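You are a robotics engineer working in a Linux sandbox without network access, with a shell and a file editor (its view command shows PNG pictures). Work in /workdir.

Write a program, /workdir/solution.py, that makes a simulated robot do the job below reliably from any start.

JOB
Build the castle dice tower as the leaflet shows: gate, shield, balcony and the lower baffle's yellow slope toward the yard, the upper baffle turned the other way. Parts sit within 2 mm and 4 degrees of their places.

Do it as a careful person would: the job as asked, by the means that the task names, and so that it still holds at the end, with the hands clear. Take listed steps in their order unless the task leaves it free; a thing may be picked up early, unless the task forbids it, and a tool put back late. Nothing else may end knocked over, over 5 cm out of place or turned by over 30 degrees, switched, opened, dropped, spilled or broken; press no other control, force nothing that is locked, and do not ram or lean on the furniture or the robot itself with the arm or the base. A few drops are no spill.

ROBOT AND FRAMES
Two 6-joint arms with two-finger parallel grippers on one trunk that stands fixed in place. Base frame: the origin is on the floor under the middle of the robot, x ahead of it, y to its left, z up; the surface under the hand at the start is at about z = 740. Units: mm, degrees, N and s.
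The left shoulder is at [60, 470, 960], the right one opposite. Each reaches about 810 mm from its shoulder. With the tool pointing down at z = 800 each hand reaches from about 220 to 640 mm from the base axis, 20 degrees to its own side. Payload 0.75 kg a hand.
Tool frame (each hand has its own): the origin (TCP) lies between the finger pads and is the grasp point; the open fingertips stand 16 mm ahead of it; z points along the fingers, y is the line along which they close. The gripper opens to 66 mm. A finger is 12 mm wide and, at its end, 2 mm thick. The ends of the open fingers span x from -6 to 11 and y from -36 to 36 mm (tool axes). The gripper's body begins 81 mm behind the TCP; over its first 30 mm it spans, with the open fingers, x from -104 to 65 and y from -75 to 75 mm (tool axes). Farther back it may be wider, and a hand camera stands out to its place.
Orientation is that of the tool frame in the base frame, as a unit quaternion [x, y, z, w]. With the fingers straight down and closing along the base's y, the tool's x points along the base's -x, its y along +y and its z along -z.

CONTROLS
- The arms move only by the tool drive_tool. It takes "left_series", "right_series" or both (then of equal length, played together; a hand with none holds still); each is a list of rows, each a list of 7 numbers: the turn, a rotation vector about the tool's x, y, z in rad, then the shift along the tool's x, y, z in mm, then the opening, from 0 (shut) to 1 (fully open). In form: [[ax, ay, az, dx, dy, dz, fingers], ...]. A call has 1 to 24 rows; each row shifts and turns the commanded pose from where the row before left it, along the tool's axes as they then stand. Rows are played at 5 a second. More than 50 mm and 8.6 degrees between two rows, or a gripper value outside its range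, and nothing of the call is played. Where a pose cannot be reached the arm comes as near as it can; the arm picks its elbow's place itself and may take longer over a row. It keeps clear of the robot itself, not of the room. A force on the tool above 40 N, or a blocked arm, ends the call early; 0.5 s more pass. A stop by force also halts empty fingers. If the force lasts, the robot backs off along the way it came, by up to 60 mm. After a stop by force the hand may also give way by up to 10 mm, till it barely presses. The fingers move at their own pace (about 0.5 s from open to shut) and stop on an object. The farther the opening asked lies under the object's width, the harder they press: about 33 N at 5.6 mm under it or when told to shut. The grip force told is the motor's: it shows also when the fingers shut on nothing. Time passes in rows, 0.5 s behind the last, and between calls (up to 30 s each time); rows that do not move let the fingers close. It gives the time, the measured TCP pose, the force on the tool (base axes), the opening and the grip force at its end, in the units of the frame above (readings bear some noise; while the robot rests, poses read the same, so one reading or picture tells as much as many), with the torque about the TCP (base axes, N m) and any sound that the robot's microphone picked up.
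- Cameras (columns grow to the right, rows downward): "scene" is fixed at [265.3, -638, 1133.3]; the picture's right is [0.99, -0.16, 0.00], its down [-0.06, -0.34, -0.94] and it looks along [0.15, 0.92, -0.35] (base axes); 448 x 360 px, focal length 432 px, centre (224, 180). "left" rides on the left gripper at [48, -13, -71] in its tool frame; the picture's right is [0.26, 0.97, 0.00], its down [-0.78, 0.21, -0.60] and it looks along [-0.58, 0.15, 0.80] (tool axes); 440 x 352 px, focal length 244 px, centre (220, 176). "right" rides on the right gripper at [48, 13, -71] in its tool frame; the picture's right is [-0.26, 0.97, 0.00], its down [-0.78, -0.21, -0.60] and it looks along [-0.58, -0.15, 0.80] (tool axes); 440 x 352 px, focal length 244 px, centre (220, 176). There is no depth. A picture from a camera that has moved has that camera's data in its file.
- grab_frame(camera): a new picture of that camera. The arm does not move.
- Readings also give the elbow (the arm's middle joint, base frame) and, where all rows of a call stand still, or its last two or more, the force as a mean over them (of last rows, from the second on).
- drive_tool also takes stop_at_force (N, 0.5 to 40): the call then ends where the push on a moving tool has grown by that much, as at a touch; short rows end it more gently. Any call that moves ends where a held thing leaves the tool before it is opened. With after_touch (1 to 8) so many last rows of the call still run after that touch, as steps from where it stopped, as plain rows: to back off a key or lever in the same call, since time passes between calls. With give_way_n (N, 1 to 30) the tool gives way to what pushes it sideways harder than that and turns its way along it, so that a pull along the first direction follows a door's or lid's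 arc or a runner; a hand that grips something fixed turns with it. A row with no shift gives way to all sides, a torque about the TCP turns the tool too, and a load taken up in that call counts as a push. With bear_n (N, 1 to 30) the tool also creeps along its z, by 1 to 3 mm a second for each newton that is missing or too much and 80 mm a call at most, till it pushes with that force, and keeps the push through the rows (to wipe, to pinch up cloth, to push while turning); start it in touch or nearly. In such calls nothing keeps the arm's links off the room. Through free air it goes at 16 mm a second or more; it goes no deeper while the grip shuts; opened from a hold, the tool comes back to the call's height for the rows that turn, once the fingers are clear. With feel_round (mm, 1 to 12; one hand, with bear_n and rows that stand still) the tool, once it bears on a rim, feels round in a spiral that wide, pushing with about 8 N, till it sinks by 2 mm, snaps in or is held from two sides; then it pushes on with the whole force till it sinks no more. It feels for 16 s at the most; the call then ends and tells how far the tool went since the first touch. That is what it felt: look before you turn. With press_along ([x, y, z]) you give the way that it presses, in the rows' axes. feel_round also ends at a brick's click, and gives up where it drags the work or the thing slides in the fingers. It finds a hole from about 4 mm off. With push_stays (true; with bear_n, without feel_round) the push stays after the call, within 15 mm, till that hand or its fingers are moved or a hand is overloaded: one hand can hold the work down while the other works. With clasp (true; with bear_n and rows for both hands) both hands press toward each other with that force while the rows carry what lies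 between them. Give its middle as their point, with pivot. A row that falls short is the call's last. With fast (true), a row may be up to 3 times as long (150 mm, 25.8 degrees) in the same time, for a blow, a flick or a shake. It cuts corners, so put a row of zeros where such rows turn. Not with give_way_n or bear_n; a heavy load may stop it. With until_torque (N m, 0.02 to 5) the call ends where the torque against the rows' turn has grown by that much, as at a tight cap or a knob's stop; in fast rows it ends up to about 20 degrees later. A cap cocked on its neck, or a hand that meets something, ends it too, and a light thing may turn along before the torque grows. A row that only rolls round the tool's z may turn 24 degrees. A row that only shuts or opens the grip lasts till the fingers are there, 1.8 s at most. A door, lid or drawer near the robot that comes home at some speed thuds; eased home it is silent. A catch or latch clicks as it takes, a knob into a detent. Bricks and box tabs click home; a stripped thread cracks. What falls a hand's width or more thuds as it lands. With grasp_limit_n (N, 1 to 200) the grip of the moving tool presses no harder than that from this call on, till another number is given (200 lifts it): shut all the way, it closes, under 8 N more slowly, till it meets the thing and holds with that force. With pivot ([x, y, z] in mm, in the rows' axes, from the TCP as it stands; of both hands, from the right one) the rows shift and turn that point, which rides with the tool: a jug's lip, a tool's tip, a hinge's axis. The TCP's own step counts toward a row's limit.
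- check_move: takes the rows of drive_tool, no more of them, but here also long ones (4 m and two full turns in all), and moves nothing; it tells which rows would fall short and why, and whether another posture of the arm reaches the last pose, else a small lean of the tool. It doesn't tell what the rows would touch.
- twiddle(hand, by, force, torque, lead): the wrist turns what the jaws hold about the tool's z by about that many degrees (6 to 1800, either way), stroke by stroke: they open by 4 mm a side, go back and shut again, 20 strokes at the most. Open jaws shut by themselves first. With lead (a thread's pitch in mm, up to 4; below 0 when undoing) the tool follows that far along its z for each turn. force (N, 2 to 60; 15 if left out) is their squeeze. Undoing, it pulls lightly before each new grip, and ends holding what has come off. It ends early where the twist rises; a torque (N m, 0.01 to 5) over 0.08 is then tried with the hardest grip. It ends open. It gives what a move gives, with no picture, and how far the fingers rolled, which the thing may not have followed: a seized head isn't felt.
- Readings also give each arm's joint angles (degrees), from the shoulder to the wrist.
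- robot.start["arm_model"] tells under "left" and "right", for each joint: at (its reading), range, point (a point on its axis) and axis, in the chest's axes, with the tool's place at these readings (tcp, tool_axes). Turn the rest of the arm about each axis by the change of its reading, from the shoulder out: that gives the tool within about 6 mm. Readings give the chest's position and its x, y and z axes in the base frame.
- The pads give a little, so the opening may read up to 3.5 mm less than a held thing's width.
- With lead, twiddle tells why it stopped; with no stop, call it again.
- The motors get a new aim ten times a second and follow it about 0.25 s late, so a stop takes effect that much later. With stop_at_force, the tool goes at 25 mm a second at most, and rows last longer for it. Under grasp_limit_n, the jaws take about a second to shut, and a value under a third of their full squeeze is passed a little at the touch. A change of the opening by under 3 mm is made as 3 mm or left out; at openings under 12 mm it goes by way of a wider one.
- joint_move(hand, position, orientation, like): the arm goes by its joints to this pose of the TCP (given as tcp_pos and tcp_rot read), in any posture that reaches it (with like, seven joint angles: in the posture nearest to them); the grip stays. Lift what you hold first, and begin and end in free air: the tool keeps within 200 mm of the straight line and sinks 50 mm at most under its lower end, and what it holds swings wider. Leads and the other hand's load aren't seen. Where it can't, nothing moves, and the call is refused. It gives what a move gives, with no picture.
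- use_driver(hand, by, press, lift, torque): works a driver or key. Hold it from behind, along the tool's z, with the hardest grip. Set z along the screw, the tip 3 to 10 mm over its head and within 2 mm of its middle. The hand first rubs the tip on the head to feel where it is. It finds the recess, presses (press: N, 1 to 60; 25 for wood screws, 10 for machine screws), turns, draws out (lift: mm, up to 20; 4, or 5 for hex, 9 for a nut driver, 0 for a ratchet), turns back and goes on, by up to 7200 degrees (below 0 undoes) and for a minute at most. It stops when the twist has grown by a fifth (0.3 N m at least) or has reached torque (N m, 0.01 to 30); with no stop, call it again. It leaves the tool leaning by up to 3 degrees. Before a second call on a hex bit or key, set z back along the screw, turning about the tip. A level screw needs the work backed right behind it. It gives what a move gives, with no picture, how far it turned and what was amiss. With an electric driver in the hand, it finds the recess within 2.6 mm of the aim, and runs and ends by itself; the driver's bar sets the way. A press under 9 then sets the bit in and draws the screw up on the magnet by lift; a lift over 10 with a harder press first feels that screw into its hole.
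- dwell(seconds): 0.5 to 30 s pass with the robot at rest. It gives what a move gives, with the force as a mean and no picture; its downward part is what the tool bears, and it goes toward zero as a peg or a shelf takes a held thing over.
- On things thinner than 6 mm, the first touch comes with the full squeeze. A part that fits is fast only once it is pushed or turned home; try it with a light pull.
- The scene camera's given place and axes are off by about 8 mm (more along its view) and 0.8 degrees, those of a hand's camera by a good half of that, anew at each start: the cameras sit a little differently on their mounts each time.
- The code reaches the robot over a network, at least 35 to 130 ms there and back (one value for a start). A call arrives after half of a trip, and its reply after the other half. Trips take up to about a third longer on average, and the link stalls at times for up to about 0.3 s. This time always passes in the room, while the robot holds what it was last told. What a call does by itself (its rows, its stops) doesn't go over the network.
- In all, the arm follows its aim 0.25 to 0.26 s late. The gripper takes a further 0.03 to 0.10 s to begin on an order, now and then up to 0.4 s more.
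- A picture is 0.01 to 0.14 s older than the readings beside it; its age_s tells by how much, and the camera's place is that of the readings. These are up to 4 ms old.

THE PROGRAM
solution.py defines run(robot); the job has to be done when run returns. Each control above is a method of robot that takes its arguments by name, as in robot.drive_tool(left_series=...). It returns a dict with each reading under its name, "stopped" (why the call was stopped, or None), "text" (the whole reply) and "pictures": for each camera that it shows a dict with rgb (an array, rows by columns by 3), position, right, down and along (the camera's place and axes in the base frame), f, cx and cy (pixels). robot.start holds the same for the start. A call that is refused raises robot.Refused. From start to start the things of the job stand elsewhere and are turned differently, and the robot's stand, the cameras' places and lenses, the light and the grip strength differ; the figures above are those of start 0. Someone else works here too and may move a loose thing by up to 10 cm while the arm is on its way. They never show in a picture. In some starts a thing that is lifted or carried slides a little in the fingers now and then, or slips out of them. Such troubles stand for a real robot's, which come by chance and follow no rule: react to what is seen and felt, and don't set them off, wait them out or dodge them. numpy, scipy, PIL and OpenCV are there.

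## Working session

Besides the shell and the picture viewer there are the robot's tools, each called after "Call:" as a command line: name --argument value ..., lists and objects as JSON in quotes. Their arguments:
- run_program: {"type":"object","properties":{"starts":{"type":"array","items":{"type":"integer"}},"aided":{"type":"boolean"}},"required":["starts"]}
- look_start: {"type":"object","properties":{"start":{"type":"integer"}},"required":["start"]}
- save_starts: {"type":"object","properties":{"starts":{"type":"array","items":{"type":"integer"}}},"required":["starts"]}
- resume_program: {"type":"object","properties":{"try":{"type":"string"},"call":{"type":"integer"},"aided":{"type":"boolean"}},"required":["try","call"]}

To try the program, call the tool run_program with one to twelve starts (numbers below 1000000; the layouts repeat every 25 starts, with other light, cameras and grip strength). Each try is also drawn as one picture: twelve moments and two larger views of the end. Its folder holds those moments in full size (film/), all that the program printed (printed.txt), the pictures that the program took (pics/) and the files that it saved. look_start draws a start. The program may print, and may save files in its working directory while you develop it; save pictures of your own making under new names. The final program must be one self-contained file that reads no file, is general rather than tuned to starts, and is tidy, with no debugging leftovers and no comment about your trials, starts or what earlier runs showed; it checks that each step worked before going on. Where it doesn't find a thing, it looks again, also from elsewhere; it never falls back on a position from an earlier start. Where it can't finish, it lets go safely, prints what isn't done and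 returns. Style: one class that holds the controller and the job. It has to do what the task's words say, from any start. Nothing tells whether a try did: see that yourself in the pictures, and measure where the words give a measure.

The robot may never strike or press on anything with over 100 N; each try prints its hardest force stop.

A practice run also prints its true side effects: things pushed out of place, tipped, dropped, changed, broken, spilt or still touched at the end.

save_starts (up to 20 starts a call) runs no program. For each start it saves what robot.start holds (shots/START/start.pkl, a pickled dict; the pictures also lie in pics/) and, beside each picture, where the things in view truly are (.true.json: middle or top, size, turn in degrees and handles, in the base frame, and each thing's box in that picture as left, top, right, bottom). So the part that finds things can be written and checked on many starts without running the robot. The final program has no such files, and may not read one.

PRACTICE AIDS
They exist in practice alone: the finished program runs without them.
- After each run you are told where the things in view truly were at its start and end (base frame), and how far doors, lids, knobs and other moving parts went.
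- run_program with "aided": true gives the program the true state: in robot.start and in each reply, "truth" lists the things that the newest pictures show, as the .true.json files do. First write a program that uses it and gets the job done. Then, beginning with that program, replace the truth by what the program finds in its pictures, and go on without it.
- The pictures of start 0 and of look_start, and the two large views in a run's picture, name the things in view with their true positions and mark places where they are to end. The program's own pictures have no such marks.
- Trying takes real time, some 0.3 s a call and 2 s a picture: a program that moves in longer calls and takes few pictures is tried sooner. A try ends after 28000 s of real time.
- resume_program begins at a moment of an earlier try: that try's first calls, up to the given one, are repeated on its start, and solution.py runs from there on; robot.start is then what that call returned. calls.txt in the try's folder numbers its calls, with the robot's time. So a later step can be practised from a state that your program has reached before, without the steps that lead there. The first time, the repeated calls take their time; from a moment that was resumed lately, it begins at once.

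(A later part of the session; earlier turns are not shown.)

```bash
cd /workdir && cat src/e_est.py
```

```text
# ---------------------------------------------------------------- the controller and the job

ARM_DOUBT = np.r_[1, 0.8, 0.8, 2, 2, 2.5, 0, 0.3, 0.4, 0, 0.3, 0, 6, 2, 2, 0.15, 0.15, 0.1, 1, 1, 1, 0.4, 0.4, 0.4]
ON_TABLE = np.array([1, 1, 0.003, 0.002, 0.002, 0.3])
ON_TOWER = np.array([1.5, 1.5, 2, 2.5, 2.5, 2])
ASKEW = np.array([0, 0, 2, 4, 4, 0])
CELL, MAP_LOW, MAP_HIGH = 5, (100, -800), (1200, 800)
SLOTS = 20
SURE = 150  # lead, in pixels, that settles a part's kind and front
# The leaflet's steps after the courtyard, each with its place in the courtyard's frame.
RIM_Y = 32.2
STEPS = [("ramp", shift(0, RIM_Y, 16)), ("gate", shift(0, RIM_Y, 16)), ("baffle", shift(0, RIM_Y, 56)),
         ("shield", shift(0, RIM_Y, 72)), ("baffle", shift(0, RIM_Y, 100) @ turn("z", 180)), ("balcony", shift(0, RIM_Y, 116)),
         ("crown", shift(0, RIM_Y, 144)), ("turret", shift(21, RIM_Y + 27, 166))]
# How a part is led in: the corner that goes first and its height over the seat, the tilt towards that corner,
# and the sideways offsets with which it first clears its mate, then leans on it, and is then levelled.
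LEAD_IN = dict.fromkeys(ACROSS, Bag(corner=(25, 31, 0), at=(0, 0, 2), tilt=(5.5, 4.5), clear=2.3, lean=-1.2, level=0)) | dict(
    ramp=Bag(corner=(21.5, 27.5, 0), at=(0, 0, 2.8), tilt=(6, 5), clear=-2.3, lean=1.2, level=2.6),
    gate=Bag(corner=(21.7, 0, 0), at=(0, 1.3, 23), tilt=(6, 0), clear=1.7, lean=-1.2, level=-2.2))
# A part that stands higher than this over its place isn't in.
PROUD = dict.fromkeys(ACROSS, 3.2) | dict(ramp=4)
# A joint rests about SAG beyond its aim, give or take its FRICTION, and moves in jerks of about JERK.
SAG = np.array([0, 0.9, 0, 0.15, 0.1, -0.1])
FRICTION = np.array([0.15, 1.2, 0.45, 0.2, 0.3, 0.22])
JERK = np.array([0.07, 0.12, 0.1, 0.15, 0.17, 0.2])
SPARE = np.array([4, 3, 15, 4, 8, 9])
BACK_OFF, LIFT = 55, 25


class Trouble(Exception):
    """A step didn't work; the scene has to be looked at again."""


class Castle:
    def __init__(self, robot):
        self.robot = robot
        self.arms = {side: Bag(side=side, slot=slice(24 * k, 24 * k + 24), errors=np.zeros(24), mount=nominal_mount(side),
                               friction=FRICTION, opening=66, held=None, table=None, parked=False, engaged=False)
                     for k, side in enumerate(SHOULDERS)}
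        self.cov = np.diag(np.r_[ARM_DOUBT, ARM_DOUBT, np.zeros(6 * SLOTS)] ** 2)
        self.bodies, self.pictures, self.hints, self.fallen = [], [], [], set()
        self.backdrop = self.headroom = self.site = None
        self.read(robot.start)

    # ------------------------------------------------------------ estimating

    def camera(self, pic, errors=None):
        return true_tool(pic.arm.side, pic.q, pic.arm.errors if errors is None else errors) @ pic.arm.mount

    def add_body(self, kind, T, doubt):
        first = min(set(range(48, len(self.cov), 6)) - {body.slot.start for body in self.bodies})
        body = Bag(kind=kind, members=[(MODELS[kind], np.eye(4))], slot=slice(first, first + 6), step=-1, since=0,
                   lead=np.inf, support=1, peeks=0, misses=0, lost=False)
        self.bodies.append(body)
        self.reset(body, T, doubt)
        return body

    def forget(self, body):
        self.bodies = [other for other in self.bodies if other is not body]

    def reset(self, body, T, doubt):
        """Gives a body a new pose; pictures taken so far say nothing more about it."""
        body.T, body.since = T, self.clock
        self.cov[body.slot], self.cov[:, body.slot] = 0, 0
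        self.loosen(body, doubt)

    def loosen(self, body, doubt):
        """Admits that a body may have moved by so much along and about the base's axes."""
        axes = np.kron(np.eye(2), body.T[:3, :3])
        self.cov[body.slot, body.slot] += axes.T @ np.diag(np.square(doubt)) @ axes

    def scenery(self, pic, but=None):
        """The other bodies as the picture's camera should see them."""
        view = inverse(self.camera(pic))
        pic.up = view[:3, 2]
        return [(m, view @ body.T @ place) for body in self.bodies if body is not but for m, place in body.members]

    def hidden_from(self, pic, body):
        """Pixels where something else stands before a body."""
        distance = norm(apply(inverse(self.camera(pic)) @ body.T, body.members[-1][0].centre))
        return pic.hand_mask | covered(pic, [(m, T) for m, T in self.scenery(pic, body) if norm(apply(T, m.centre)) < distance], 3)

    def measure(self, pic, body, hidden=None, mercy=0.6):
        """Fits a body to a picture. The verdict is "found", "absent" or "unseen"."""
        arm, members, T = pic.arm, body.members, inverse(self.camera(pic)) @ body.T
        least_paint = 0.55 if len(members) == 1 else 0.3  # the tower's inside is too dark to show its paints
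        centre = apply(members[-1][1], members[-1][0].centre)
        distance = norm(apply(T, centre))
        m = Bag(verdict="unseen", H=np.zeros((6, len(self.cov))))
        if distance > 520 or apply(T, centre)[2] < 0.5 * distance - 40:
            return m
        m.H[:, arm.slot] = untwist(inverse(self.camera(pic, arm.errors + 0.01 * np.eye(24)) @ T) @ body.T).T / 0.01
        m.H[:, body.slot] = np.eye(6)
        shake = untwist(inverse(T) @ twist(np.diag([0.25, 0.25, 0.25, 0.06, 0.06, 0.06])) @ T)
        m.noise = shake.T @ shake + np.diag(np.square([0.15, 0.15, 0.3, 0.3, 0.3, 0.15])) * (distance / 130) ** 2
        if body.kind == "ramp":  # being pale, it looks a little too big and so too near
            eye = np.r_[inverse(T)[:3, 3] - centre, 0, 0, 0]
            m.noise += np.outer(eye, eye) * 0.02 ** 2
        m.doubt = m.H @ self.cov @ m.H.T

        hidden = self.hidden_from(pic, body) if hidden is None else hidden
        reach = min(45, 3 * np.sqrt(np.linalg.eigvalsh(m.doubt[:3, :3])[-1]) * pic.f / distance)
        reach *= reach > 6
        match = paint_match(pic, [(model, T @ place) for model, place in members], hidden, reach, mercy)
        if match.visible < np.clip((0.5 if reach else 0.15) * match.area, 100, 2500):
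            return m
        if match.score < 0.6 * least_paint * match.visible:
            m.verdict = "absent"
            return m
        others = pic.hand + self.scenery(pic, body)
        m.fit = fit(pic, members, slid(pic, T, centre, match.shift), others, 2 * (m.doubt + m.noise))
        if m.fit:
            m.match = paint_match(pic, [(model, m.fit.T @ place) for model, place in members], hidden, 0, mercy)
            m.offset = untwist(inverse(T) @ m.fit.T)
            m.verdict = "found" if m.fit.quality > 0.25 and m.match.score > least_paint * m.match.visible else "absent"
        return m

    def absorb(self, m):
        """Kalman update of arms and bodies from one fit."""
        damping = np.linalg.inv(np.eye(6) + m.fit.info @ m.noise)
        info, pull = damping @ m.fit.info, damping @ (m.fit.pull + m.fit.info @ m.offset)
        gain = self.cov @ m.H.T @ np.linalg.inv(np.eye(6) + info @ m.doubt)
        change = gain @ pull
        self.cov -= gain @ info @ m.H @ self.cov
        self.cov = (self.cov + self.cov.T) / 2
        for arm in self.arms.values():
            arm.errors = arm.errors + change[arm.slot]
        for body in self.bodies:
            body.T = body.T @ twist(change[body.slot])

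    def observe(self, pic, body):
        m = self.measure(pic, body)
        if m.verdict == "found":
            self.absorb(m)
        return m.verdict

    def observe_all(self, pic, but=None):
        view = inverse(self.camera(pic))
        bodies = sorted(self.bodies, key=lambda body: norm((view @ body.T)[:2, 3]))
        return [(body, self.observe(pic, body)) for body in bodies if body is not but]

    # ------------------------------------------------------------ finding the parts

    def ground(self, pic, pixels, height=0):
        """Where the pixels' rays come down to this height over the table."""
        camera = self.camera(pic)
        ray = rays(pic, pixels) @ camera[:3, :3].T
        return camera[:3, 3] + ray * (TABLE_Z + height - camera[2, 3]) / np.minimum(ray[..., 2:], -1e-3)

    def blobs(self, pic):
        """Patches on the table that nothing known explains, and the mask of what is explained."""
        hidden = pic.hand_mask | covered(pic, self.scenery(pic), 9)
        places = self.ground(pic, grid((0, 0), pic.size, 1))
        if self.backdrop is not None:
            hidden |= on_map(self.backdrop, places) > 0
        solid = cv2.morphologyEx(((pic.odds[GREEN] < 0.5) & ~hidden).astype(np.uint8), cv2.MORPH_CLOSE, np.ones((3, 3), np.uint8))
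        count, labels, stats, middles = cv2.connectedComponentsWithStats(solid)
        found = []
        for k in range(1, count):
            mask, centre = labels == k, self.ground(pic, middles[k], 15)
            distance = norm(centre - self.camera(pic)[:3, 3])
            area = stats[k, cv2.CC_STAT_AREA] * (distance / pic.f) ** 2
            if np.ptp(places[mask], axis=0).max() > 300 or not (200 < centre[0] < 860 and abs(centre[1]) < 680):
                hidden |= mask
            elif area > 180 and distance < 480:
                found.append(Bag(mask=mask, centre=centre, distance=distance, area=area))
        return sorted(found, key=lambda blob: blob.distance), hidden

    def guesses(self, pic, blob, hidden, kind):
        """Scores and poses for a kind of part on a blob, in each heading and each way that it may lie."""
        model, view = MODELS[kind], inverse(self.camera(pic))
        paints = pic.odds[:, blob.mask].mean(1)
        if paints[np.unique(model.paint)].sum() < 0.55 or not 0.15 < blob.area / (4 * model.half[:2].prod()) < 3.5:
            return
        for rest in RESTS[kind][:None if kind in self.fallen else 1]:
            for yaw in range(0, 1 if kind == "turret" and rest[2, 2] == 1 else 360, 12):
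                T = shift(*blob.centre[:2], TABLE_Z) @ turn("z", yaw) @ rest
                match = paint_match(pic, [(model, view @ T)], hidden, 0.5 * model.half.max() * pic.f / blob.distance)
                if match.visible > 0.6 * match.area:
                    centre = apply(T, model.centre)
                    moved = self.ground(pic, project(pic, apply(view, centre)) + match.shift, centre[2] - TABLE_Z)
                    yield match.score - 0.3 * (match.area - match.visible), kind, pose(moved - centre) @ T

    def identify(self, pic, blob, hidden, kinds):
        """Fits the best guesses for a blob and adds the part that explains it."""
        guesses = [guess for kind in kinds for guess in self.guesses(pic, blob, hidden, kind)]
        tried, best, pixels = [], None, blob.mask.sum()
        for score, kind, T in sorted(guesses, key=lambda guess: -guess[0]):
            if score < 0.3 * pixels or len(tried) == (10 if self.fallen else 5):
                break
            if any(kind == other and norm(untwist(inverse(place) @ T)[3:]) < 30 for other, place in tried):
                continue
            tried.append((kind, T))
            body = self.add_body(kind, T, ON_TABLE * [3, 3, 1, 1, 1, 16] + ASKEW * (kind in self.fallen))
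            m = self.measure(pic, body, hidden, mercy=0.4 * (kind in self.fallen))
            self.forget(body)
            if m.verdict == "found" and m.match.visible > 0.7 * m.match.area and m.match.score > 0.6 * max(pixels, m.match.visible):
                merit = m.match.score / pixels + m.fit.quality
                self.trace("   guess", kind, T[2, :3], heading(T), m.match.score / pixels, m.fit.quality)
                if m.fit.quality > 0.33 and (best is None or merit > best[0]):
                    best = merit, kind, T, m
        if best:
            _, kind, T, m = best
            body = self.add_body(kind, T, ON_TABLE * 40 + ASKEW * (kind in self.fallen))
            m.doubt = m.H @ self.cov @ m.H.T
            self.absorb(m)
            body.since, body.lead = pic.clock, 0

    def discover(self, pic, kinds):
        blobs, hidden = self.blobs(pic)
        for blob in blobs:
            if covered(pic, self.scenery(pic), 5)[blob.mask].mean() < 0.3:
                self.identify(pic, blob, hidden, kinds)

    def review(self, body, kinds):
        """Weighs kind and front of a body over its best pictures; gives the lead over the runner-up and the support."""
        shots = []
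        for pic in [pic for pic in self.pictures if pic.clock >= body.since]:
            view, hidden = inverse(self.camera(pic)), self.hidden_from(pic, body)
            shots.append((paint_match(pic, [(MODELS[body.kind], view @ body.T)], hidden).visible, pic, view, hidden))
        shots = [shot for shot in sorted(shots, key=lambda shot: -shot[0])[:6] if shot[0] > 0]
        ranking = []
        for kind in kinds:
            if abs(MODELS[kind].half[0] - MODELS[body.kind].half[0]) < 4:
                changes = turn("z", np.arange(0, 1 if kind == "turret" else 360, 90))
                if kind in self.fallen:
                    changes = np.vstack([changes, changes @ shift(z=2 * MODELS[kind].half[2]) @ DOWN])
                ranking += [(sum(paint_match(pic, [(MODELS[kind], view @ body.T @ change)], hidden, 1).score
                                 for _, pic, view, hidden in shots), kind, change) for change in changes]
        if not ranking:
            body.support = 0
            return
        ranking.sort(key=lambda option: -option[0])
        score, body.kind, change = ranking[0]
        body.members, body.T = [(MODELS[body.kind], np.eye(4))], body.T @ change
        if not np.allclose(change, np.eye(4)):
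            self.loosen(body, ON_TABLE * 3 + ASKEW * (body.kind in self.fallen))
        body.lead = score - (ranking[1][0] if len(ranking) > 1 else min(score, 0)) + body.peeks * SURE / 3
        body.support = score / max(1, sum(shot[0] for shot in shots))

    def map_table(self):
        """Where the table is bare in the pictures, and where the leaflet and other big things stand."""
        cells = grid(MAP_LOW, MAP_HIGH, CELL)
        points = np.concatenate([cells, np.full(cells.shape[:2] + (1,), TABLE_Z)], -1)
        green, seen = np.zeros(cells.shape[:2]), np.zeros(cells.shape[:2])
        for pic in self.pictures:
            local = apply(inverse(self.camera(pic)), points)
            at = np.where(local[..., 2:] > 20, project(pic, local), -9).astype(np.float32)
            clear = cv2.remap((~pic.hand_mask).astype(np.uint8), at[..., 0], at[..., 1], cv2.INTER_NEAREST)
            green += clear * (cv2.remap(pic.odds[GREEN], at[..., 0], at[..., 1], cv2.INTER_LINEAR) > 0.7)
            seen += clear
        bare = (green > 0.25 * seen).astype(np.uint8)
        bare = cv2.morphologyEx(bare, cv2.MORPH_OPEN, np.ones((3, 3), np.uint8))
        count, labels, stats, _ = cv2.connectedComponentsWithStats(bare)
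        table = labels == 1 + stats[1:, cv2.CC_STAT_AREA].argmax()
        for body in self.bodies:
            model = MODELS[body.kind]
            table |= (np.abs(apply(inverse(body.T), points) - model.centre)[..., :2] < model.half[:2] + 12).all(-1)
        backdrop = cv2.morphologyEx((~table).astype(np.uint8), cv2.MORPH_OPEN, np.ones((27, 27), np.uint8))
        self.backdrop = cv2.dilate(backdrop, np.ones((7, 7), np.uint8)) & ~table
        self.room = CELL * cv2.distanceTransform(1 - self.backdrop, cv2.DIST_L2, 5)
        tall = self.backdrop & (seen > 0) & (cells[..., 0] > 560)
        self.headroom = CELL * cv2.distanceTransform(1 - tall, cv2.DIST_L2, 5)

    def loose(self, kind=None):
        return [body for body in self.bodies if kind in (None, body.kind) and len(body.members) == 1]

    def doubtful(self):
        return [body for body in self.bodies if body.lead < SURE]

    def missing(self, lead=0):
        """Kinds of which not all parts are known with this lead."""
        have = [model for body in self.bodies if body.lead >= lead for model, _ in body.members]
        have += [MODELS[arm.held.kind] for arm in self.arms.values() if arm.held]
        return [kind for kind, count in STOCK.items() if sum(model is MODELS[kind] for model in have) < count]

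    def sort_out(self):
        """Reviews the doubtful parts, knowing which kinds the sure ones leave over, and drops what is no part."""
        for _ in range(2):
            for body in self.doubtful():
                self.review(body, self.missing(SURE))
        for kind, count in STOCK.items():
            for k, body in enumerate(sorted(self.loose(kind), key=lambda body: (body.lead < SURE, -body.support))):
                if body.support < 0.42 or k >= count and body.lead >= SURE:
                    self.forget(body)

    def take_stock(self, new):
        """Finds the parts in the pictures so far."""
        self.pictures += new
        kinds = list(STOCK)
        for pictures in (new, self.pictures):
            for pic in pictures:
                if pictures is new:
                    self.observe_all(pic)
                self.discover(pic, kinds)
            for body in self.bodies:
                body.since = 0
                self.review(body, STOCK)
            self.sort_out()
            self.map_table()
            kinds = self.missing()
            if not kinds:
                return
```

```bash
cd /workdir && cat src/f_move.py
```

```text
    # ------------------------------------------------------------ moving

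    def note(self, text):
        print(f"{self.clock:6.1f} s  {text}")

    def read(self, reply):
        self.clock = reply["clock"]
        for side, arm in self.arms.items():
            arm.reading = pose(reply[side + "_tcp_pos"], Rotation.from_quat(reply[side + "_tcp_rot"]).as_matrix())
            arm.q, arm.gap = joints_for(side, arm.reading), reply[side + "_finger_gap"]
            arm.angles = reply[side + "_joint angles"]

    def tool(self, arm, q=None):
        return true_tool(arm.side, arm.q if q is None else q, arm.errors)

    def take_aim(self, arm):
        """Makes the arm's commanded pose known: the rows of drive_tool count from it."""
        arm.aim, arm.sag = arm.reading, SAG
        self.read(self.robot.joint_move(hand=arm.side, position=arm.aim[:3, 3].tolist(), like=list(arm.angles),
                                        orientation=Rotation.from_matrix(arm.aim[:3, :3]).as_quat().tolist()))

    def play(self, arm, aims):
        rows, last = [], arm.aim
        for aim in aims:
            step = untwist(inverse(last) @ aim)
            count = int(max(norm(step[:3]) / 48, norm(step[3:]) / 8.4)) + 1
            for between in [last @ twist(step * k / count) for k in range(1, count)] + [aim]:
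                d, last = untwist(inverse(last) @ between), between
                rows.append([*np.radians(d[3:]).tolist(), *d[:3].tolist(), arm.opening / 66])
        arm.parked, arm.aim = False, None
        for first in range(0, len(rows), 24):
            reply = self.robot.drive_tool(**{arm.side + "_series": rows[first:first + 24]})
            self.read(reply)
            if arm.held and self.slipped(arm):
                raise Trouble(f"the {arm.held.kind} slipped out of the {arm.side} hand")
            if reply["stopped"]:
                raise Trouble(f"the {arm.side} arm was stopped: {reply['stopped']}")
        arm.aim = last

    def slipped(self, arm):
        return arm.gap < arm.held.gap - max(2, 0.2 * arm.held.gap)

    def set_fingers(self, arm, opening):
        if opening != arm.opening:
            arm.opening = opening
            self.play(arm, [arm.aim] * 3)

    def follow(self, arm, path, free=True):
        """Takes the joints through these readings, one a row, aiming ahead by their friction, which free moves teach."""
        path = np.where(np.abs(path - arm.q).max(0) > 0.5 * JERK, path, arm.q)
        way, aims = np.zeros(6), []
        for before, q in zip([arm.q, *path], path):
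            way = np.where(np.abs(q - before) > 0.002, np.sign(q - before), way)
            aims.append(q + way * arm.friction)
        # The last aim takes the pull off the joints, so that they don't creep on.
        self.play(arm, links(arm.side, np.array(aims + aims[-1:] * 2 + [path[-1]]) - arm.sag)[2])
        overshoot = free * way * np.clip(arm.q - path[-1], -0.6, 0.6)
        arm.sag = arm.sag + 0.25 * way * overshoot
        arm.friction = np.clip(arm.friction - 0.2 * overshoot, 0.4 * FRICTION, 3 * FRICTION)

    def glide(self, arm, T, step=9, free=True):
        """Moves the tool along a short straight line."""
        start = self.tool(arm)
        d = untwist(inverse(start) @ T)
        shares = np.linspace(0, 1, int(max(norm(d[:3]) / step, norm(d[3:]) / 4)) + 2)[1:, None]
        path = readings_for(arm.side, start @ twist(d * shares), arm.errors)
        if not within_limits(path).all():
            raise Trouble(f"the {arm.side} arm can't follow a straight line here")
        self.follow(arm, path, free)

    def settle(self, arm, T, point, slack, tries, free=True):
        """Nudges single joints until the frame `point` of the tool is within the slack of its place at T."""
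        for attempt in range(tries + 1):
            now = self.tool(arm) @ point
            motion = untwist(inverse(now) @ self.tool(arm, arm.q + 0.01 * np.eye(6)) @ point).T / 0.01 / np.c_[slack]
            error = untwist(inverse(now) @ T @ point) / slack
            if norm(error) < 1 + 0.06 * attempt or attempt == tries:
                return norm(error)
            options = []
            for used in map(np.array, itertools.product((False, True), repeat=6)):
                d = used * np.linalg.solve((motion * used).T @ (motion * used) + np.eye(6), (motion * used).T @ error)
                if used.any() and (np.abs(d) > 0.5 * JERK)[used].all():
                    options.append((norm(error - motion @ d) ** 2 + 0.5 * ((motion * JERK * used) ** 2).sum(), d))
            if not options:
                return norm(error)
            self.follow(arm, arm.q + min(options, key=lambda option: option[0])[1][None], free)

    # ------------------------------------------------------------ keeping clear

    def obstacles(self, *but):
        return [(m, body.T @ place) for body in self.bodies if not any(body is other for other in but) for m, place in body.members]

    def clearance(self, arm, q, gap, obstacles, held=None):
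        """Least room round arm, hand and held part at each of the postures q."""
        balls = hand_points(gap)
        if held:
            balls = np.vstack([balls, np.c_[apply(held.T, SKINS[held.kind]), np.full(len(SKINS[held.kind]), 3)]])
        elbow, wrist, _ = links(arm.side, q)
        forearm = np.linspace(wrist[:, :3, 3], elbow[:, :3, 3], 9, axis=1)
        points = np.concatenate([apply(self.tool(arm, q), balls[:, :3]), forearm], 1)
        radii = np.r_[balls[:, 3], np.full(9, 52)] + np.zeros(points.shape[:2])
        height = points[..., 2] - TABLE_Z
        room = np.minimum(height, norm(np.maximum(points[..., ::2] - STAND_EDGE, 0))) - radii
        if self.headroom is not None:
            leaning = points - np.clip(height - radii, 0, 270)[..., None] * [0.3, 0, 0]
            room = np.minimum(room, np.maximum(on_map(self.headroom, leaning), height - 275) - radii - 4)
        for model, T in obstacles:
            near = norm(points - apply(T, model.centre)) < norm(model.half) + radii + 20
            room[near] = np.minimum(room[near], distance_to(model, apply(inverse(T), points[near])) - radii[near])
        return room.min(1)

    def can_take(self, arm, poses, gap, obstacles, held=None):
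        q = readings_for(arm.side, poses, arm.errors)
        return bool(within_limits(q, SPARE / 2).all()) and self.clearance(arm, q, gap, obstacles, held).min() > 0

    def steps_between(self, arm, a, b):
        tools = links(arm.side, np.linspace(a, b, 5))[2]
        steps = untwist(inverse(tools[:-1]) @ tools[1:])
        return max(norm(steps[:, :3]).sum() / 32, norm(steps[:, 3:]).sum() / 6.5)

    def route(self, arm, goal):
        """Postures to pass on a short clear way to the posture goal."""
        obstacles = self.obstacles()
        ends = np.array([arm.q, goal])
        tools = links(arm.side, ends)[2]
        inward = np.stack([-np.cos(np.radians(ends[:, 0])), -np.sin(np.radians(ends[:, 0])), [0, 0]], -1)
        nodes = [joints_for(arm.side, pose(inward * pull + [0, 0, rise]) @ tools)
                 for rise in (25, 50, 100, 160, 230) for pull in (0, 70, 170)]
        nodes += [joints_for(arm.side, self.over_table(arm, reach, ends[:, 0], z)) * [1, 1, 1, 1, 1, 0] + ends * [0, 0, 0, 0, 0, 1]
                  for reach, z in ((330, 900), (330, 1040), (480, 1030))]
        nodes = np.vstack(nodes)
        nodes = nodes[within_limits(nodes, SPARE / 2)]
        nodes = np.vstack([ends, nodes[self.clearance(arm, nodes, arm.gap, obstacles, arm.held) > 8]])
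        room = np.minimum(self.clearance(arm, nodes, arm.gap, obstacles, arm.held) - 2, 10)
        places = links(arm.side, nodes)[2][:, :3, 3]
        lengths = norm(places[:, None] - places) + 1.5 * np.abs(nodes[:, None] - nodes).max(-1) + 50
        queue, done = [(0, 0, [0])], set()
        while queue:
            _, length, path = heapq.heappop(queue)
            here = path[-1]
            if here in done:
                continue
            if here:
                a, b = nodes[path[-2]], nodes[here]
                count = int(3 * self.steps_between(arm, a, b)) + 2
                need = np.minimum(np.minimum(room[path[-2]] + 1.5 * np.arange(count), room[here] + 1.5 * np.arange(count)[::-1]), 10)
                if (self.clearance(arm, np.linspace(a, b, count), arm.gap, obstacles, arm.held) < need).any():
                    continue
            if here == 1:
                return nodes[path[1:]]
            done.add(here)
            for k in set(range(len(nodes))) - done:
                heapq.heappush(queue, (length + lengths[here, k] + lengths[k, 1] * (k != 1), length + lengths[here, k], path + [k]))
        raise Trouble(f"no clear way for the {arm.side} arm")

    def over_table(self, arm, reach, swing, z):
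        """Tool pose pointing down, so far from the shoulder and in this direction."""
        return shift(*SHOULDERS[arm.side][:2], z) @ turn("z", swing) @ shift(x=reach) @ DOWN

    def travel(self, arm, T):
        for other in self.arms.values():
            if other is not arm:
                self.park(other)
        self.go(arm, T)

    def go(self, arm, T):
        goal = readings_for(arm.side, T, arm.errors)
        if not within_limits(goal):
            raise Trouble(f"out of the {arm.side} arm's reach")
        for q in self.route(arm, goal):
            self.follow(arm, np.linspace(arm.q, q, int(self.steps_between(arm, arm.q, q)) + 2)[1:])

    def park(self, arm):
        if not arm.parked:
            self.go(arm, self.over_table(arm, 300, -4 * np.sign(SHOULDERS[arm.side][1]), 960))
            arm.parked = True

    # ------------------------------------------------------------ looking

    def snap(self, arm):
        shot = self.robot.grab_frame(camera=arm.side)["pictures"][arm.side]
        return Bag(arm=arm, q=arm.q, gap=arm.gap, shot=shot, clock=self.clock)

    def develop(self, pic):
        vars(pic).update(vars(make_picture(pic.shot, pic.arm.table)))
        pic.up = inverse(self.camera(pic))[:3, 2]
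        pic.hand = finger_scene(pic.arm.mount, pic.gap)
        if pic.arm.held:
            self.follow_held(pic)
            pic.hand.append((MODELS[pic.arm.held.kind], inverse(pic.arm.mount) @ pic.arm.held.T))
        pic.hand_mask = covered(pic, pic.hand)
        pic.arm.picture = pic
        return pic

    def look(self, arm):
        return self.develop(self.snap(arm))

    def follow_held(self, pic):
        """Finds how the held part sits in the fingers; it may have slid along them."""
        arm, held = pic.arm, pic.arm.held
        model, others, fingers = MODELS[held.kind], pic.hand + self.scenery(pic), covered(pic, pic.hand, 3)
        tries = [(0, (0.7, 0.5, 0.7, 0.6, 1, 0.6)), (0, (3, 0.8, 3, 1, 4, 1)), (0, (7, 1, 7, 2, 10, 2))]
        tries += [(pivot, (4, 1, 4, 2, 7, 2)) for pivot in (-15, 15, -30, 30, -45, 45, -60, 60, -75, 75)]
        best, merit = None, 0
        for pivot, doubt in tries:
            if pivot == -15 and best and best.quality > 0.33:
                break
            T = shift(3, 0, 12) @ turn("y", pivot) @ shift(-3, 0, -12) @ held.T
            spread = untwist(inverse(T) @ twist(np.diag(doubt)) @ T)
            found = fit(pic, [(model, np.eye(4))], inverse(arm.mount) @ T, others, spread.T @ spread)
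            if found:
                score = found.quality * paint_match(pic, [(model, found.T)], fingers, mercy=0.5).score
                if score > merit * (1.2 if pivot else 1.07):
                    best, merit = found, score
        held.quality = best.quality if best else 0
        if held.quality > 0.25:
            held.T = arm.mount @ best.T

    def viewpoints(self, wanted, count):
        """Tool poses from which the cameras best see the wanted cells of the table (which they discount)."""
        cells = grid(MAP_LOW, MAP_HIGH, CELL)[::4, ::4]
        points = np.concatenate([cells, np.full(cells.shape[:2] + (1,), TABLE_Z + 15)], -1)
        options, obstacles = [], self.obstacles()
        for arm in self.arms.values():
            shot = self.robot.start["pictures"][arm.side]
            lens = make_picture(shot, 0)
            blind = np.pad(covered(lens, finger_scene(arm.mount, 66)), 1, constant_values=True)
            free = cv2.distanceTransform((~blind).astype(np.uint8), cv2.DIST_L2, 3)
            for reach, swing, z in itertools.product((250, 310, 370, 430, 490), range(0, 73, 8), (940, 1000)):
                T = self.over_table(arm, reach, -swing * np.sign(SHOULDERS[arm.side][1]), z)
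                if T[0, 3] > 205 and self.can_take(arm, np.array([T, shift(z=-20) @ T]), 66, obstacles):
                    local = apply(inverse(T @ arm.mount), points)
                    at = np.where(local[..., 2:] > 20, project(lens, local), -9).astype(np.float32)
                    border = cv2.remap(free, at[..., 0], at[..., 1], cv2.INTER_NEAREST) * norm(local) / lens.f
                    options.append((arm, T, np.clip((border - 25) / 25, 0, 1) * np.clip((480 - norm(local)) / 200, 0, 1)))
        chosen = []
        for _ in range(count):
            arm, T, sees = options.pop(int(np.argmax([(sees * wanted).sum() for _, _, sees in options])))
            wanted *= 1 - 0.85 * sees
            chosen.append((arm, T))
        return sorted(chosen, key=lambda view: (view[0].side, -abs(view[1][1, 3])))

    def survey(self):
        """Looks over the table until all parts are found; the first pictures also calibrate the cameras."""
        x, y = np.moveaxis(grid(MAP_LOW, MAP_HIGH, CELL)[::4, ::4], -1, 0)
        wanted = ((x > 220) & (x < 780) & (np.abs(y) < 580)) * np.where(np.abs(y) < 420, 1, 0.5)
        for count in (14, 6, 6, 6):
            raw = []
            for arm, T in self.viewpoints(wanted, count):
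                self.travel(arm, T)
                raw.append(self.snap(arm))
            for arm in self.arms.values():
                if arm.table is None:
                    shots = [pic.shot for pic in raw if pic.arm is arm] + [self.robot.start["pictures"][arm.side]]
                    arm.table = table_colour(shots)
                    brightest = dict(shots[0], rgb=np.max([shot["rgb"] for shot in shots], 0))
                    arm.mount = find_mount(make_picture(brightest, arm.table), arm.side, arm.gap)
            self.take_stock([self.develop(pic) for pic in raw])
            while self.doubtful():
                self.peek(self.doubtful()[0])
            if not self.missing():
                return
            self.note(f"still looking for: {', '.join(self.missing())}")

    def vantage(self, face, slant):
        """Arm and tool pose to look at a frame from its -y side, as slanting as reach allows up to this sine."""
        yaw, lean = np.mgrid[0:360:15, -60:61:12].reshape(2, -1)
        tools, options = face @ turn("z", yaw) @ DOWN @ turn("y", lean) @ shift(z=-110), []
        for arm in self.arms.values():
            eye, q = (inverse(face) @ tools @ arm.mount)[:, :3, 3], readings_for(arm.side, tools, arm.errors)
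            costs = np.maximum(eye[:, 1] / norm(eye), -slant) + np.abs(lean) / 600 + np.abs(q[:, 3]) / 400 + 0.1 * arm.parked
            options += [(costs[k], arm, tools[k]) for k in np.flatnonzero(within_limits(q, SPARE))]
        for _, arm, T in sorted(options, key=lambda option: option[0]):
            if self.can_take(arm, np.array([T, shift(z=-20) @ T]), 66, self.obstacles()):
                return arm, T
        raise Trouble("no place to look from")

    def peek(self, body):
        """Looks at the front of a part whose kind or heading is in doubt, and the next time at its back."""
        self.note(f"taking another look at the {body.kind}")
        spot = body.T @ inverse(nearest_rest(body.kind, body.T))
        face = spot @ turn("z", 180 * body.peeks) @ shift(0, -MODELS[body.kind].half[1], 15)
        body.peeks += 1
        if not self.attempt(lambda: self.inspect(*self.vantage(face, 0.55))):
            self.sort_out()

    def inspect(self, arm, T):
        """Looks at the parts with the open hand from this pose."""
        self.set_fingers(arm, 66)
        self.travel(arm, T)
        self.update(self.look(arm))
```

```bash
cd /workdir && sed -n 1,300p src/g_job.py
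```

```text
    def give_up(self, body):
        """Notes that a body isn't where it was."""
        self.hints.append(body.T[:3, 3])
        body.lost = True
        if len(body.members) == 1:
            self.forget(body)

    def update(self, pic, but=None):
        """Follows the parts in a picture; those that have gone are searched for in it."""
        for body, verdict in self.observe_all(pic, but):
            if verdict == "absent" and len(body.members) == 1:
                self.give_up(body)
        if self.missing() or self.doubtful():
            self.pictures.append(pic)
            self.discover(pic, self.missing())
            self.sort_out()

    def sight(self, arm, body):
        """Looks at a body that is being worked on."""
        pic = self.look(arm)
        if self.observe(pic, body) != "found":
            self.give_up(body)
            raise Trouble(f"the {body.kind} isn't where it was")
        self.update(pic, body)

    def find_tower(self, pic):
        """Tries the half-built tower at places round the one where it stood."""
        tower, last, view = self.tower, self.tower.T, inverse(self.camera(pic))
        middle, guesses = apply(last, [0, RIM_Y, 0]), []
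        for x, y, yaw in itertools.product(range(-90, 91, 30), range(-90, 91, 30), range(-30, 31, 15)):
            T = shift(x, y) @ last @ turn("z", yaw)
            match = paint_match(pic, [(m, view @ T @ place) for m, place in tower.members], pic.hand_mask, 20, 0.6)
            at = project(pic, apply(view, middle + [x, y, 0]))
            guesses.append((match.score / match.area, pose(np.subtract(*self.ground(pic, np.array([at + match.shift, at])))) @ T))
        for _, T in sorted(guesses, key=lambda guess: -guess[0])[:6]:
            self.reset(tower, T, ON_TABLE * [5, 5, 100, 100, 100, 20])
            m = self.measure(pic, tower)
            if m.verdict == "found" and m.fit.quality > 0.35:
                self.absorb(m)
                tower.lost = False
                return
        tower.T = last

    def search_top(self, pic):
        """Tries whether the missing part of the next step has landed on the tower."""
        kind, place = STEPS[len(self.tower.members) - 1]
        if kind in self.missing():
            body = self.add_body(kind, self.tower.T @ place @ shift(z=3), 2.5 * ON_TOWER)
            m = self.measure(pic, body, mercy=0.3)
            self.trace("   top", kind, m.verdict, *([m.fit.quality, m.match.score / m.match.visible, m.match.visible / m.match.area, m.offset] if m.verdict == "found" else []))
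            if m.verdict == "found" and m.fit.quality > 0.38 and m.match.score > 0.7 * m.match.visible:
                self.absorb(m)
            else:
                self.forget(body)

    def all_there(self):
        return not self.missing() and not any(body.lost for body in self.bodies)

    def look_again(self):
        """Searches for missing parts, first round the places where they were last."""
        cells = grid(MAP_LOW, MAP_HIGH, CELL)[::4, ::4]
        near = sum(np.exp(-(norm(cells - hint[:2]) / 110) ** 2) for hint in self.hints)
        wanted = (near + 0.02) * (self.backdrop[::4, ::4] == 0)
        for count in (2, 2, 4, 8):
            if count > 2:
                self.fallen |= set(self.missing()) - {"yard"}
            for arm, T in self.viewpoints(wanted, count):
                self.inspect(arm, T)
                if "yard" not in self.missing():
                    (self.find_tower if self.tower.lost else self.search_top)(arm.picture)
                if self.doubtful() or self.all_there():
                    return
        self.hints = []
        raise Trouble(f"can't find the {' and the '.join(self.missing() or ['tower'])}")

    # ------------------------------------------------------------ planning

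    @property
    def tower(self):
        for body in self.bodies:
            if body.kind == "yard":
                return body
        raise Trouble("the yard isn't where it was")

    def in_reach(self, arm, tools):
        """Whether the arm reaches these tool poses, and also backed off and lifted from them."""
        poses = np.array([tools, tools @ shift(z=-BACK_OFF), shift(z=LIFT) @ tools])
        return within_limits(readings_for(arm.side, poses, arm.errors), SPARE).all(0)

    def has_room(self, arm, kind, T, tool, grip, obstacles):
        """Whether the open hand gets to this tool pose at a part at T, and the part can be lifted."""
        empty, laden = tool @ shift(z=np.array([0, -12, -25, -BACK_OFF])), shift(z=np.array([6, LIFT])) @ tool
        if not (self.can_take(arm, empty, grip.opening, obstacles + [(MODELS[kind], T)]) and self.can_take(arm, laden, grip.width, obstacles)):
            return False
        apart = [(m, place) for m, place in obstacles if distance_to(m, apply(inverse(place) @ T, SKINS[kind])).min() > 3]
        return self.can_take(arm, laden, grip.width, apart, Bag(kind=kind, T=grip.held))

    def ways_to_take(self, kind, T, grips, obstacles):
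        """Arms and grips for a part at the pose T, the easiest first."""
        tools, options = T @ np.array([grip.approach for grip in grips]), []
        for arm in self.arms.values():
            q = readings_for(arm.side, tools, arm.errors)
            strain = np.abs(q[:, 5]) / 400 + np.abs(q[:, 3]) / 60 + 15 / q[:, 2]
            possible = self.in_reach(arm, tools) & (tools[:, 2, 2] < -0.55)
            options += [(grips[k].cost + strain[k], arm, k) for k in np.flatnonzero(possible)]
        for _, arm, k in sorted(options, key=lambda option: option[0]):
            if self.has_room(arm, kind, T, tools[k], grips[k], obstacles):
                yield arm, grips[k]

    def queue(self):
        """The loose parts in the order of the steps still to do, up to the first that is missing."""
        parts = []
        for step in range(len(self.tower.members) - 1, len(STEPS)):
            free = [body for body in self.loose(STEPS[step][0]) if not any(body is other for other in parts)]
            if not free:
                break
            parts.append(min(free, key=lambda body: norm(body.T[:3, 3] - self.site[:3, 3])))
            parts[-1].step = step
        return parts

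    def place_for(self, arm, grip, step):
        """The step's place in the courtyard's frame (the turret's heading is free), if the arm reaches it."""
        kind, place = STEPS[step]
        places = place @ turn("z", np.arange(0, 360 if kind == "turret" else 1, 15))
        tools = self.site @ places @ inverse(grip.held)
        q = readings_for(arm.side, tools, arm.errors)
        for k in np.argsort(0.03 * np.abs(q[:, 5]) - q[:, 2]):
            if self.in_reach(arm, tools[k]) and self.can_take(arm, tools[k:k + 1], grip.opening, []):
                return places[k]
        return None

    def planned_tower(self, steps):
        return [(MODELS["yard"], self.site)] + [(MODELS[kind], self.site @ place) for kind, place in STEPS[:steps]]

    def direct_way(self, body, T):
        """Arm, grip and place to bring a part from the pose T to the tower when its turn comes."""
        gone = [other for other in self.bodies if other.step <= body.step]
        for arm, grip in self.ways_to_take(body.kind, T, FITTING_GRIPS[body.kind], self.planned_tower(body.step) + self.obstacles(*gone)):
            place = self.place_for(arm, grip, body.step)
            if place is not None:
                return arm, grip, place
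        return None

    def suits(self, sites):
        """Whether both arms can build a whole tower on courtyards at these poses."""
        good = (sites @ [0, RIM_Y, 0, 1])[..., 0] > 275
        for arm, (kind, place) in itertools.product(self.arms.values(), (STEPS[0], STEPS[-2])):
            good &= np.any([self.in_reach(arm, sites @ place @ inverse(grip.held)) for grip in FITTING_GRIPS[kind][:2]], 0)
        return good

    def near_yard(self, poses, kind, T):
        """Whether a part at T is too near to courtyards at these poses."""
        local = apply(inverse(poses) @ T, SKINS[kind])
        return norm(np.maximum(np.abs(local[..., :2]) - MODELS["yard"].half[:2], 0)).min(-1) < 15

    def in_the_way(self, slide, kind, T):
        """Whether the sliding courtyard, or the hand that holds it, would meet a part at T."""
        return self.near_yard(slide.poses, kind, T).any() or not self.can_take(slide.arm, slide.tools, 24, [(MODELS[kind], T)])

    def plan_slide(self):
        """A way to slide the heavy courtyard to where both arms reach the tower, with few parts in the way."""
        tower, parts = self.tower, [body for body in self.bodies if body.kind != "yard"]
        x, y, yaw = np.mgrid[290:351:10, -20:21:10, 0:360:10].reshape(3, -1)
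        sites, swing = shift(x, y, TABLE_Z) @ turn("z", yaw) @ shift(y=-RIM_Y), wrap(yaw - heading(tower.T))
        paths = pose(np.linspace(tower.T[:3, 3], sites[:, :3, 3], 12)) @ turn("z", heading(tower.T) + np.linspace(0, swing, 12))
        margins, from_leaflet = (on_map(values, apply(paths, SKINS["yard"])).min(-1) for values in (self.room, self.headroom))
        costs = np.hypot(x - 60, np.abs(y) + 470) / 25 + np.maximum(25 - margins[-1], 0) / 10 + np.abs(swing) / 200
        for body in parts:
            crowded = np.hypot(x - body.T[0, 3], y - body.T[1, 3]) < 135
            costs += np.maximum(self.near_yard(paths, body.kind, body.T).any(0), 0.7 * crowded)
        for arm in self.arms.values():
            costs += sum(1.0 - self.in_reach(arm, sites @ STEPS[-2][1] @ inverse(grip.held)) for grip in FITTING_GRIPS["crown"][:2])
        good = self.suits(sites) & (margins[6:] > 0).all(0) & (from_leaflet >= np.minimum(from_leaflet[0] - 5, 25)).all(0)
        best, options = [k for k in np.argsort(costs) if good[k]][:40], []
        for arm, grip in itertools.islice(self.ways_to_take("yard", tower.T, MOVING_GRIPS["yard"], self.obstacles(tower)), 12):
            for k in best:
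                tools = self.as_far_as_possible(arm, paths[:, k] @ inverse(grip.held))
                if len(tools) > 3:
                    cost = costs[k] + 0.4 * grip.cost + (len(tools) < 12) * (3 - len(tools) / 6)
                    options.append(Bag(arm=arm, grip=grip, poses=paths[:, k], tools=tools, cost=cost))
        return min(sorted(options, key=lambda slide: slide.cost)[:12], default=None,
                   key=lambda slide: slide.cost + sum(self.in_the_way(slide, body.kind, body.T) for body in parts) / 2)

    def as_far_as_possible(self, arm, tools):
        """The first of these tool poses, as long as the hand can follow them and leave them."""
        q = readings_for(arm.side, tools, arm.errors)
        fine = self.in_reach(arm, tools) & (np.abs(np.diff(q, axis=0, prepend=q[:1])) < 40).all(1)
        for back in (0, BACK_OFF):
            fine[fine] = self.clearance(arm, readings_for(arm.side, tools[fine] @ shift(z=-back), arm.errors), 24, []) > 0
        return tools[:np.argmin([*fine, False])]

    def plan_move(self, kind, ways, targets, costs, obstacles, accept=lambda T: True):
        """Arm, grip and target for moving a part to one of the target poses."""
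        options = []
        for rank, (arm, grip) in enumerate(itertools.islice(ways, 10)):
            tools = targets @ inverse(grip.held)
            q = readings_for(arm.side, tools, arm.errors)
            total = np.where(self.in_reach(arm, tools), costs + 0.4 * grip.cost + 0.03 * rank + np.abs(q[:, 3]) / 80, np.inf)
            options += [(total[k], arm, grip, targets[k]) for k in np.argsort(total)[:40] if total[k] < np.inf]
        for _, arm, grip, T in sorted(options, key=lambda option: option[0]):
            if self.has_room(arm, kind, T, T @ inverse(grip.held), grip, obstacles) and accept(T):
                return arm, grip, T
        return None

    def free_spots(self, kind, obstacles):
        """Poses on the table well away from its edges and from the obstacles, with a cost for each."""
        spots = grid((270, -560), (570, 561), 20).reshape(-1, 2)
        points = np.c_[spots, np.full(len(spots), TABLE_Z + 8)]
        room = np.min([norm(np.maximum(np.abs(apply(inverse(T), points) - m.centre)[:, :2] - m.half[:2], 0)) for m, T in obstacles], 0)
        room -= norm(MODELS[kind].half[:2])
        reach = np.min([norm(spots - shoulder[:2]) for shoulder in SHOULDERS.values()], 0)
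        edge = on_map(self.room, spots)
        costs = (3 * np.exp(-room / 20) + 3 * np.exp((55 - edge) / 20) + ((reach - 400) / 110) ** 2
                 + 3 * np.exp((140 - norm(spots - apply(self.site, [0, RIM_Y, 0])[:2])) / 30))
        best = [k for k in np.argsort(costs) if room[k] > 12 and edge[k] > 50][:160]
        poses = shift(*spots[best].T[..., None], TABLE_Z) @ turn("z", np.arange(0, 360, 15))
        return poses.reshape(-1, 4, 4), np.repeat(costs[best], 24)

    def plan_aside(self, body, slide):
        """A move of a part, out of the courtyard's way, to a spot from which it can go straight to the tower."""
        obstacles = self.obstacles(body) + self.planned_tower(0)
        spots, costs = self.free_spots(body.kind, obstacles + ([(MODELS["yard"], T) for T in slide.poses] if slide else []))
        if body.T[2, 2] < 0.8:
            return self.plan_righting(body, spots, costs)
        ways = self.ways_to_take(body.kind, body.T, MOVING_GRIPS[body.kind], self.obstacles(body))
        return self.plan_move(body.kind, ways, spots, costs + norm(spots[:, :2, 3] - body.T[:2, 3]) / 400, obstacles,
                              lambda T: self.direct_way(body, T) and not (slide and self.in_the_way(slide, body.kind, T)))

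    def plan_righting(self, body, spots, costs):
        """A move that stands a fallen part up, or else lays it so that the next move gets it further."""
        kind, obstacles, onward = body.kind, self.obstacles(body), []
        for rest in RESTS[kind][:2] + [nearest_rest(kind, body.T)]:
            grips = [grip for grip in TUMBLING_GRIPS[kind] if (rest @ inverse(grip.held))[2, 2] < -0.65]
            move = self.plan_move(kind, self.ways_to_take(kind, body.T, grips, obstacles), spots @ rest, costs, obstacles,
                                  lambda T: not onward or any(self.ways_to_take(kind, T, onward, obstacles)))
            if move:
                return move
            onward += grips
        return None

    def blockers(self, body):
        """The parts that hinder taking a body, for the grip that has fewest."""
        others = [other for other in self.loose() if other is not body and other is not self.tower]
        ways = self.ways_to_take(body.kind, body.T, MOVING_GRIPS[body.kind], self.obstacles(body, *others))
        groups = [[other for other in others if not self.has_room(arm, body.kind, body.T, body.T @ grip.approach, grip,
                                                                  [(MODELS[other.kind], other.T)])]
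                  for arm, grip in itertools.islice(ways, 12)]
        return min(filter(None, groups), key=len, default=[])

    def next_action(self):
        """What to do next: make room, move the courtyard or put the next part on."""
        tower = self.tower
        self.site, slide = tower.T, None
        if len(tower.members) == 1 and not self.suits(tower.T):
            slide = self.plan_slide()
            self.site = slide.poses[-1] if slide else shift(310, -RIM_Y, TABLE_Z)
        parts = self.queue()
        if self.site is tower.T:
            awkward = [body for body in parts if not self.direct_way(body, body.T)]
        elif slide:
            awkward = [body for body in parts if self.in_the_way(slide, body.kind, body.T)]
            if not awkward:
                return lambda: self.slide_yard(slide)
        else:
            awkward = self.blockers(tower)
        for _ in range(3):
            for body in sorted(awkward, key=lambda body: body.T[0, 3]):
                move = self.plan_aside(body, slide)
                if move:
                    return lambda: self.move(body, *move)
            way = self.site is tower.T and self.direct_way(parts[0], parts[0].T)
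            if way:
                return lambda: self.build_on(parts[0], *way)
            awkward = [other for body in awkward for other in self.blockers(body)]
        raise Trouble(f"found no way to get at the {parts[0].kind if self.site is tower.T else 'yard'}")

    # ------------------------------------------------------------ handling the parts

    def grasp(self, arm, body, grip):
        self.set_fingers(arm, grip.opening)
        self.travel(arm, body.T @ grip.approach @ shift(z=-BACK_OFF))
        self.loosen(body, ON_TABLE * [3, 3, 1, 1, 1, 15])
        self.sight(arm, body)
        slack, arm.engaged = np.array([1.5, 1.2, 2.5, 1.5, 1.5, 1.5]), True
        self.glide(arm, body.T @ grip.approach @ shift(z=-40))
        self.settle(arm, body.T @ grip.approach @ shift(z=-40), np.eye(4), 1.3 * slack, 3)
        self.glide(arm, body.T @ grip.approach)
        self.settle(arm, body.T @ grip.approach, np.eye(4), slack, 3)
        self.sight(arm, body)
        off = untwist(inverse(self.tool(arm)) @ body.T @ grip.approach) * [1, 0, 1, 0, 1, 0]
        self.set_fingers(arm, 0)
        if abs(arm.gap + 1 - grip.width) > 3:
            self.set_fingers(arm, grip.opening)
            self.loosen(body, ON_TABLE * 8)
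            body.misses += 1
            if body.misses > 1:
                self.give_up(body)
            raise Trouble(f"no proper grip on the {body.kind}")
        self.forget(body)
```

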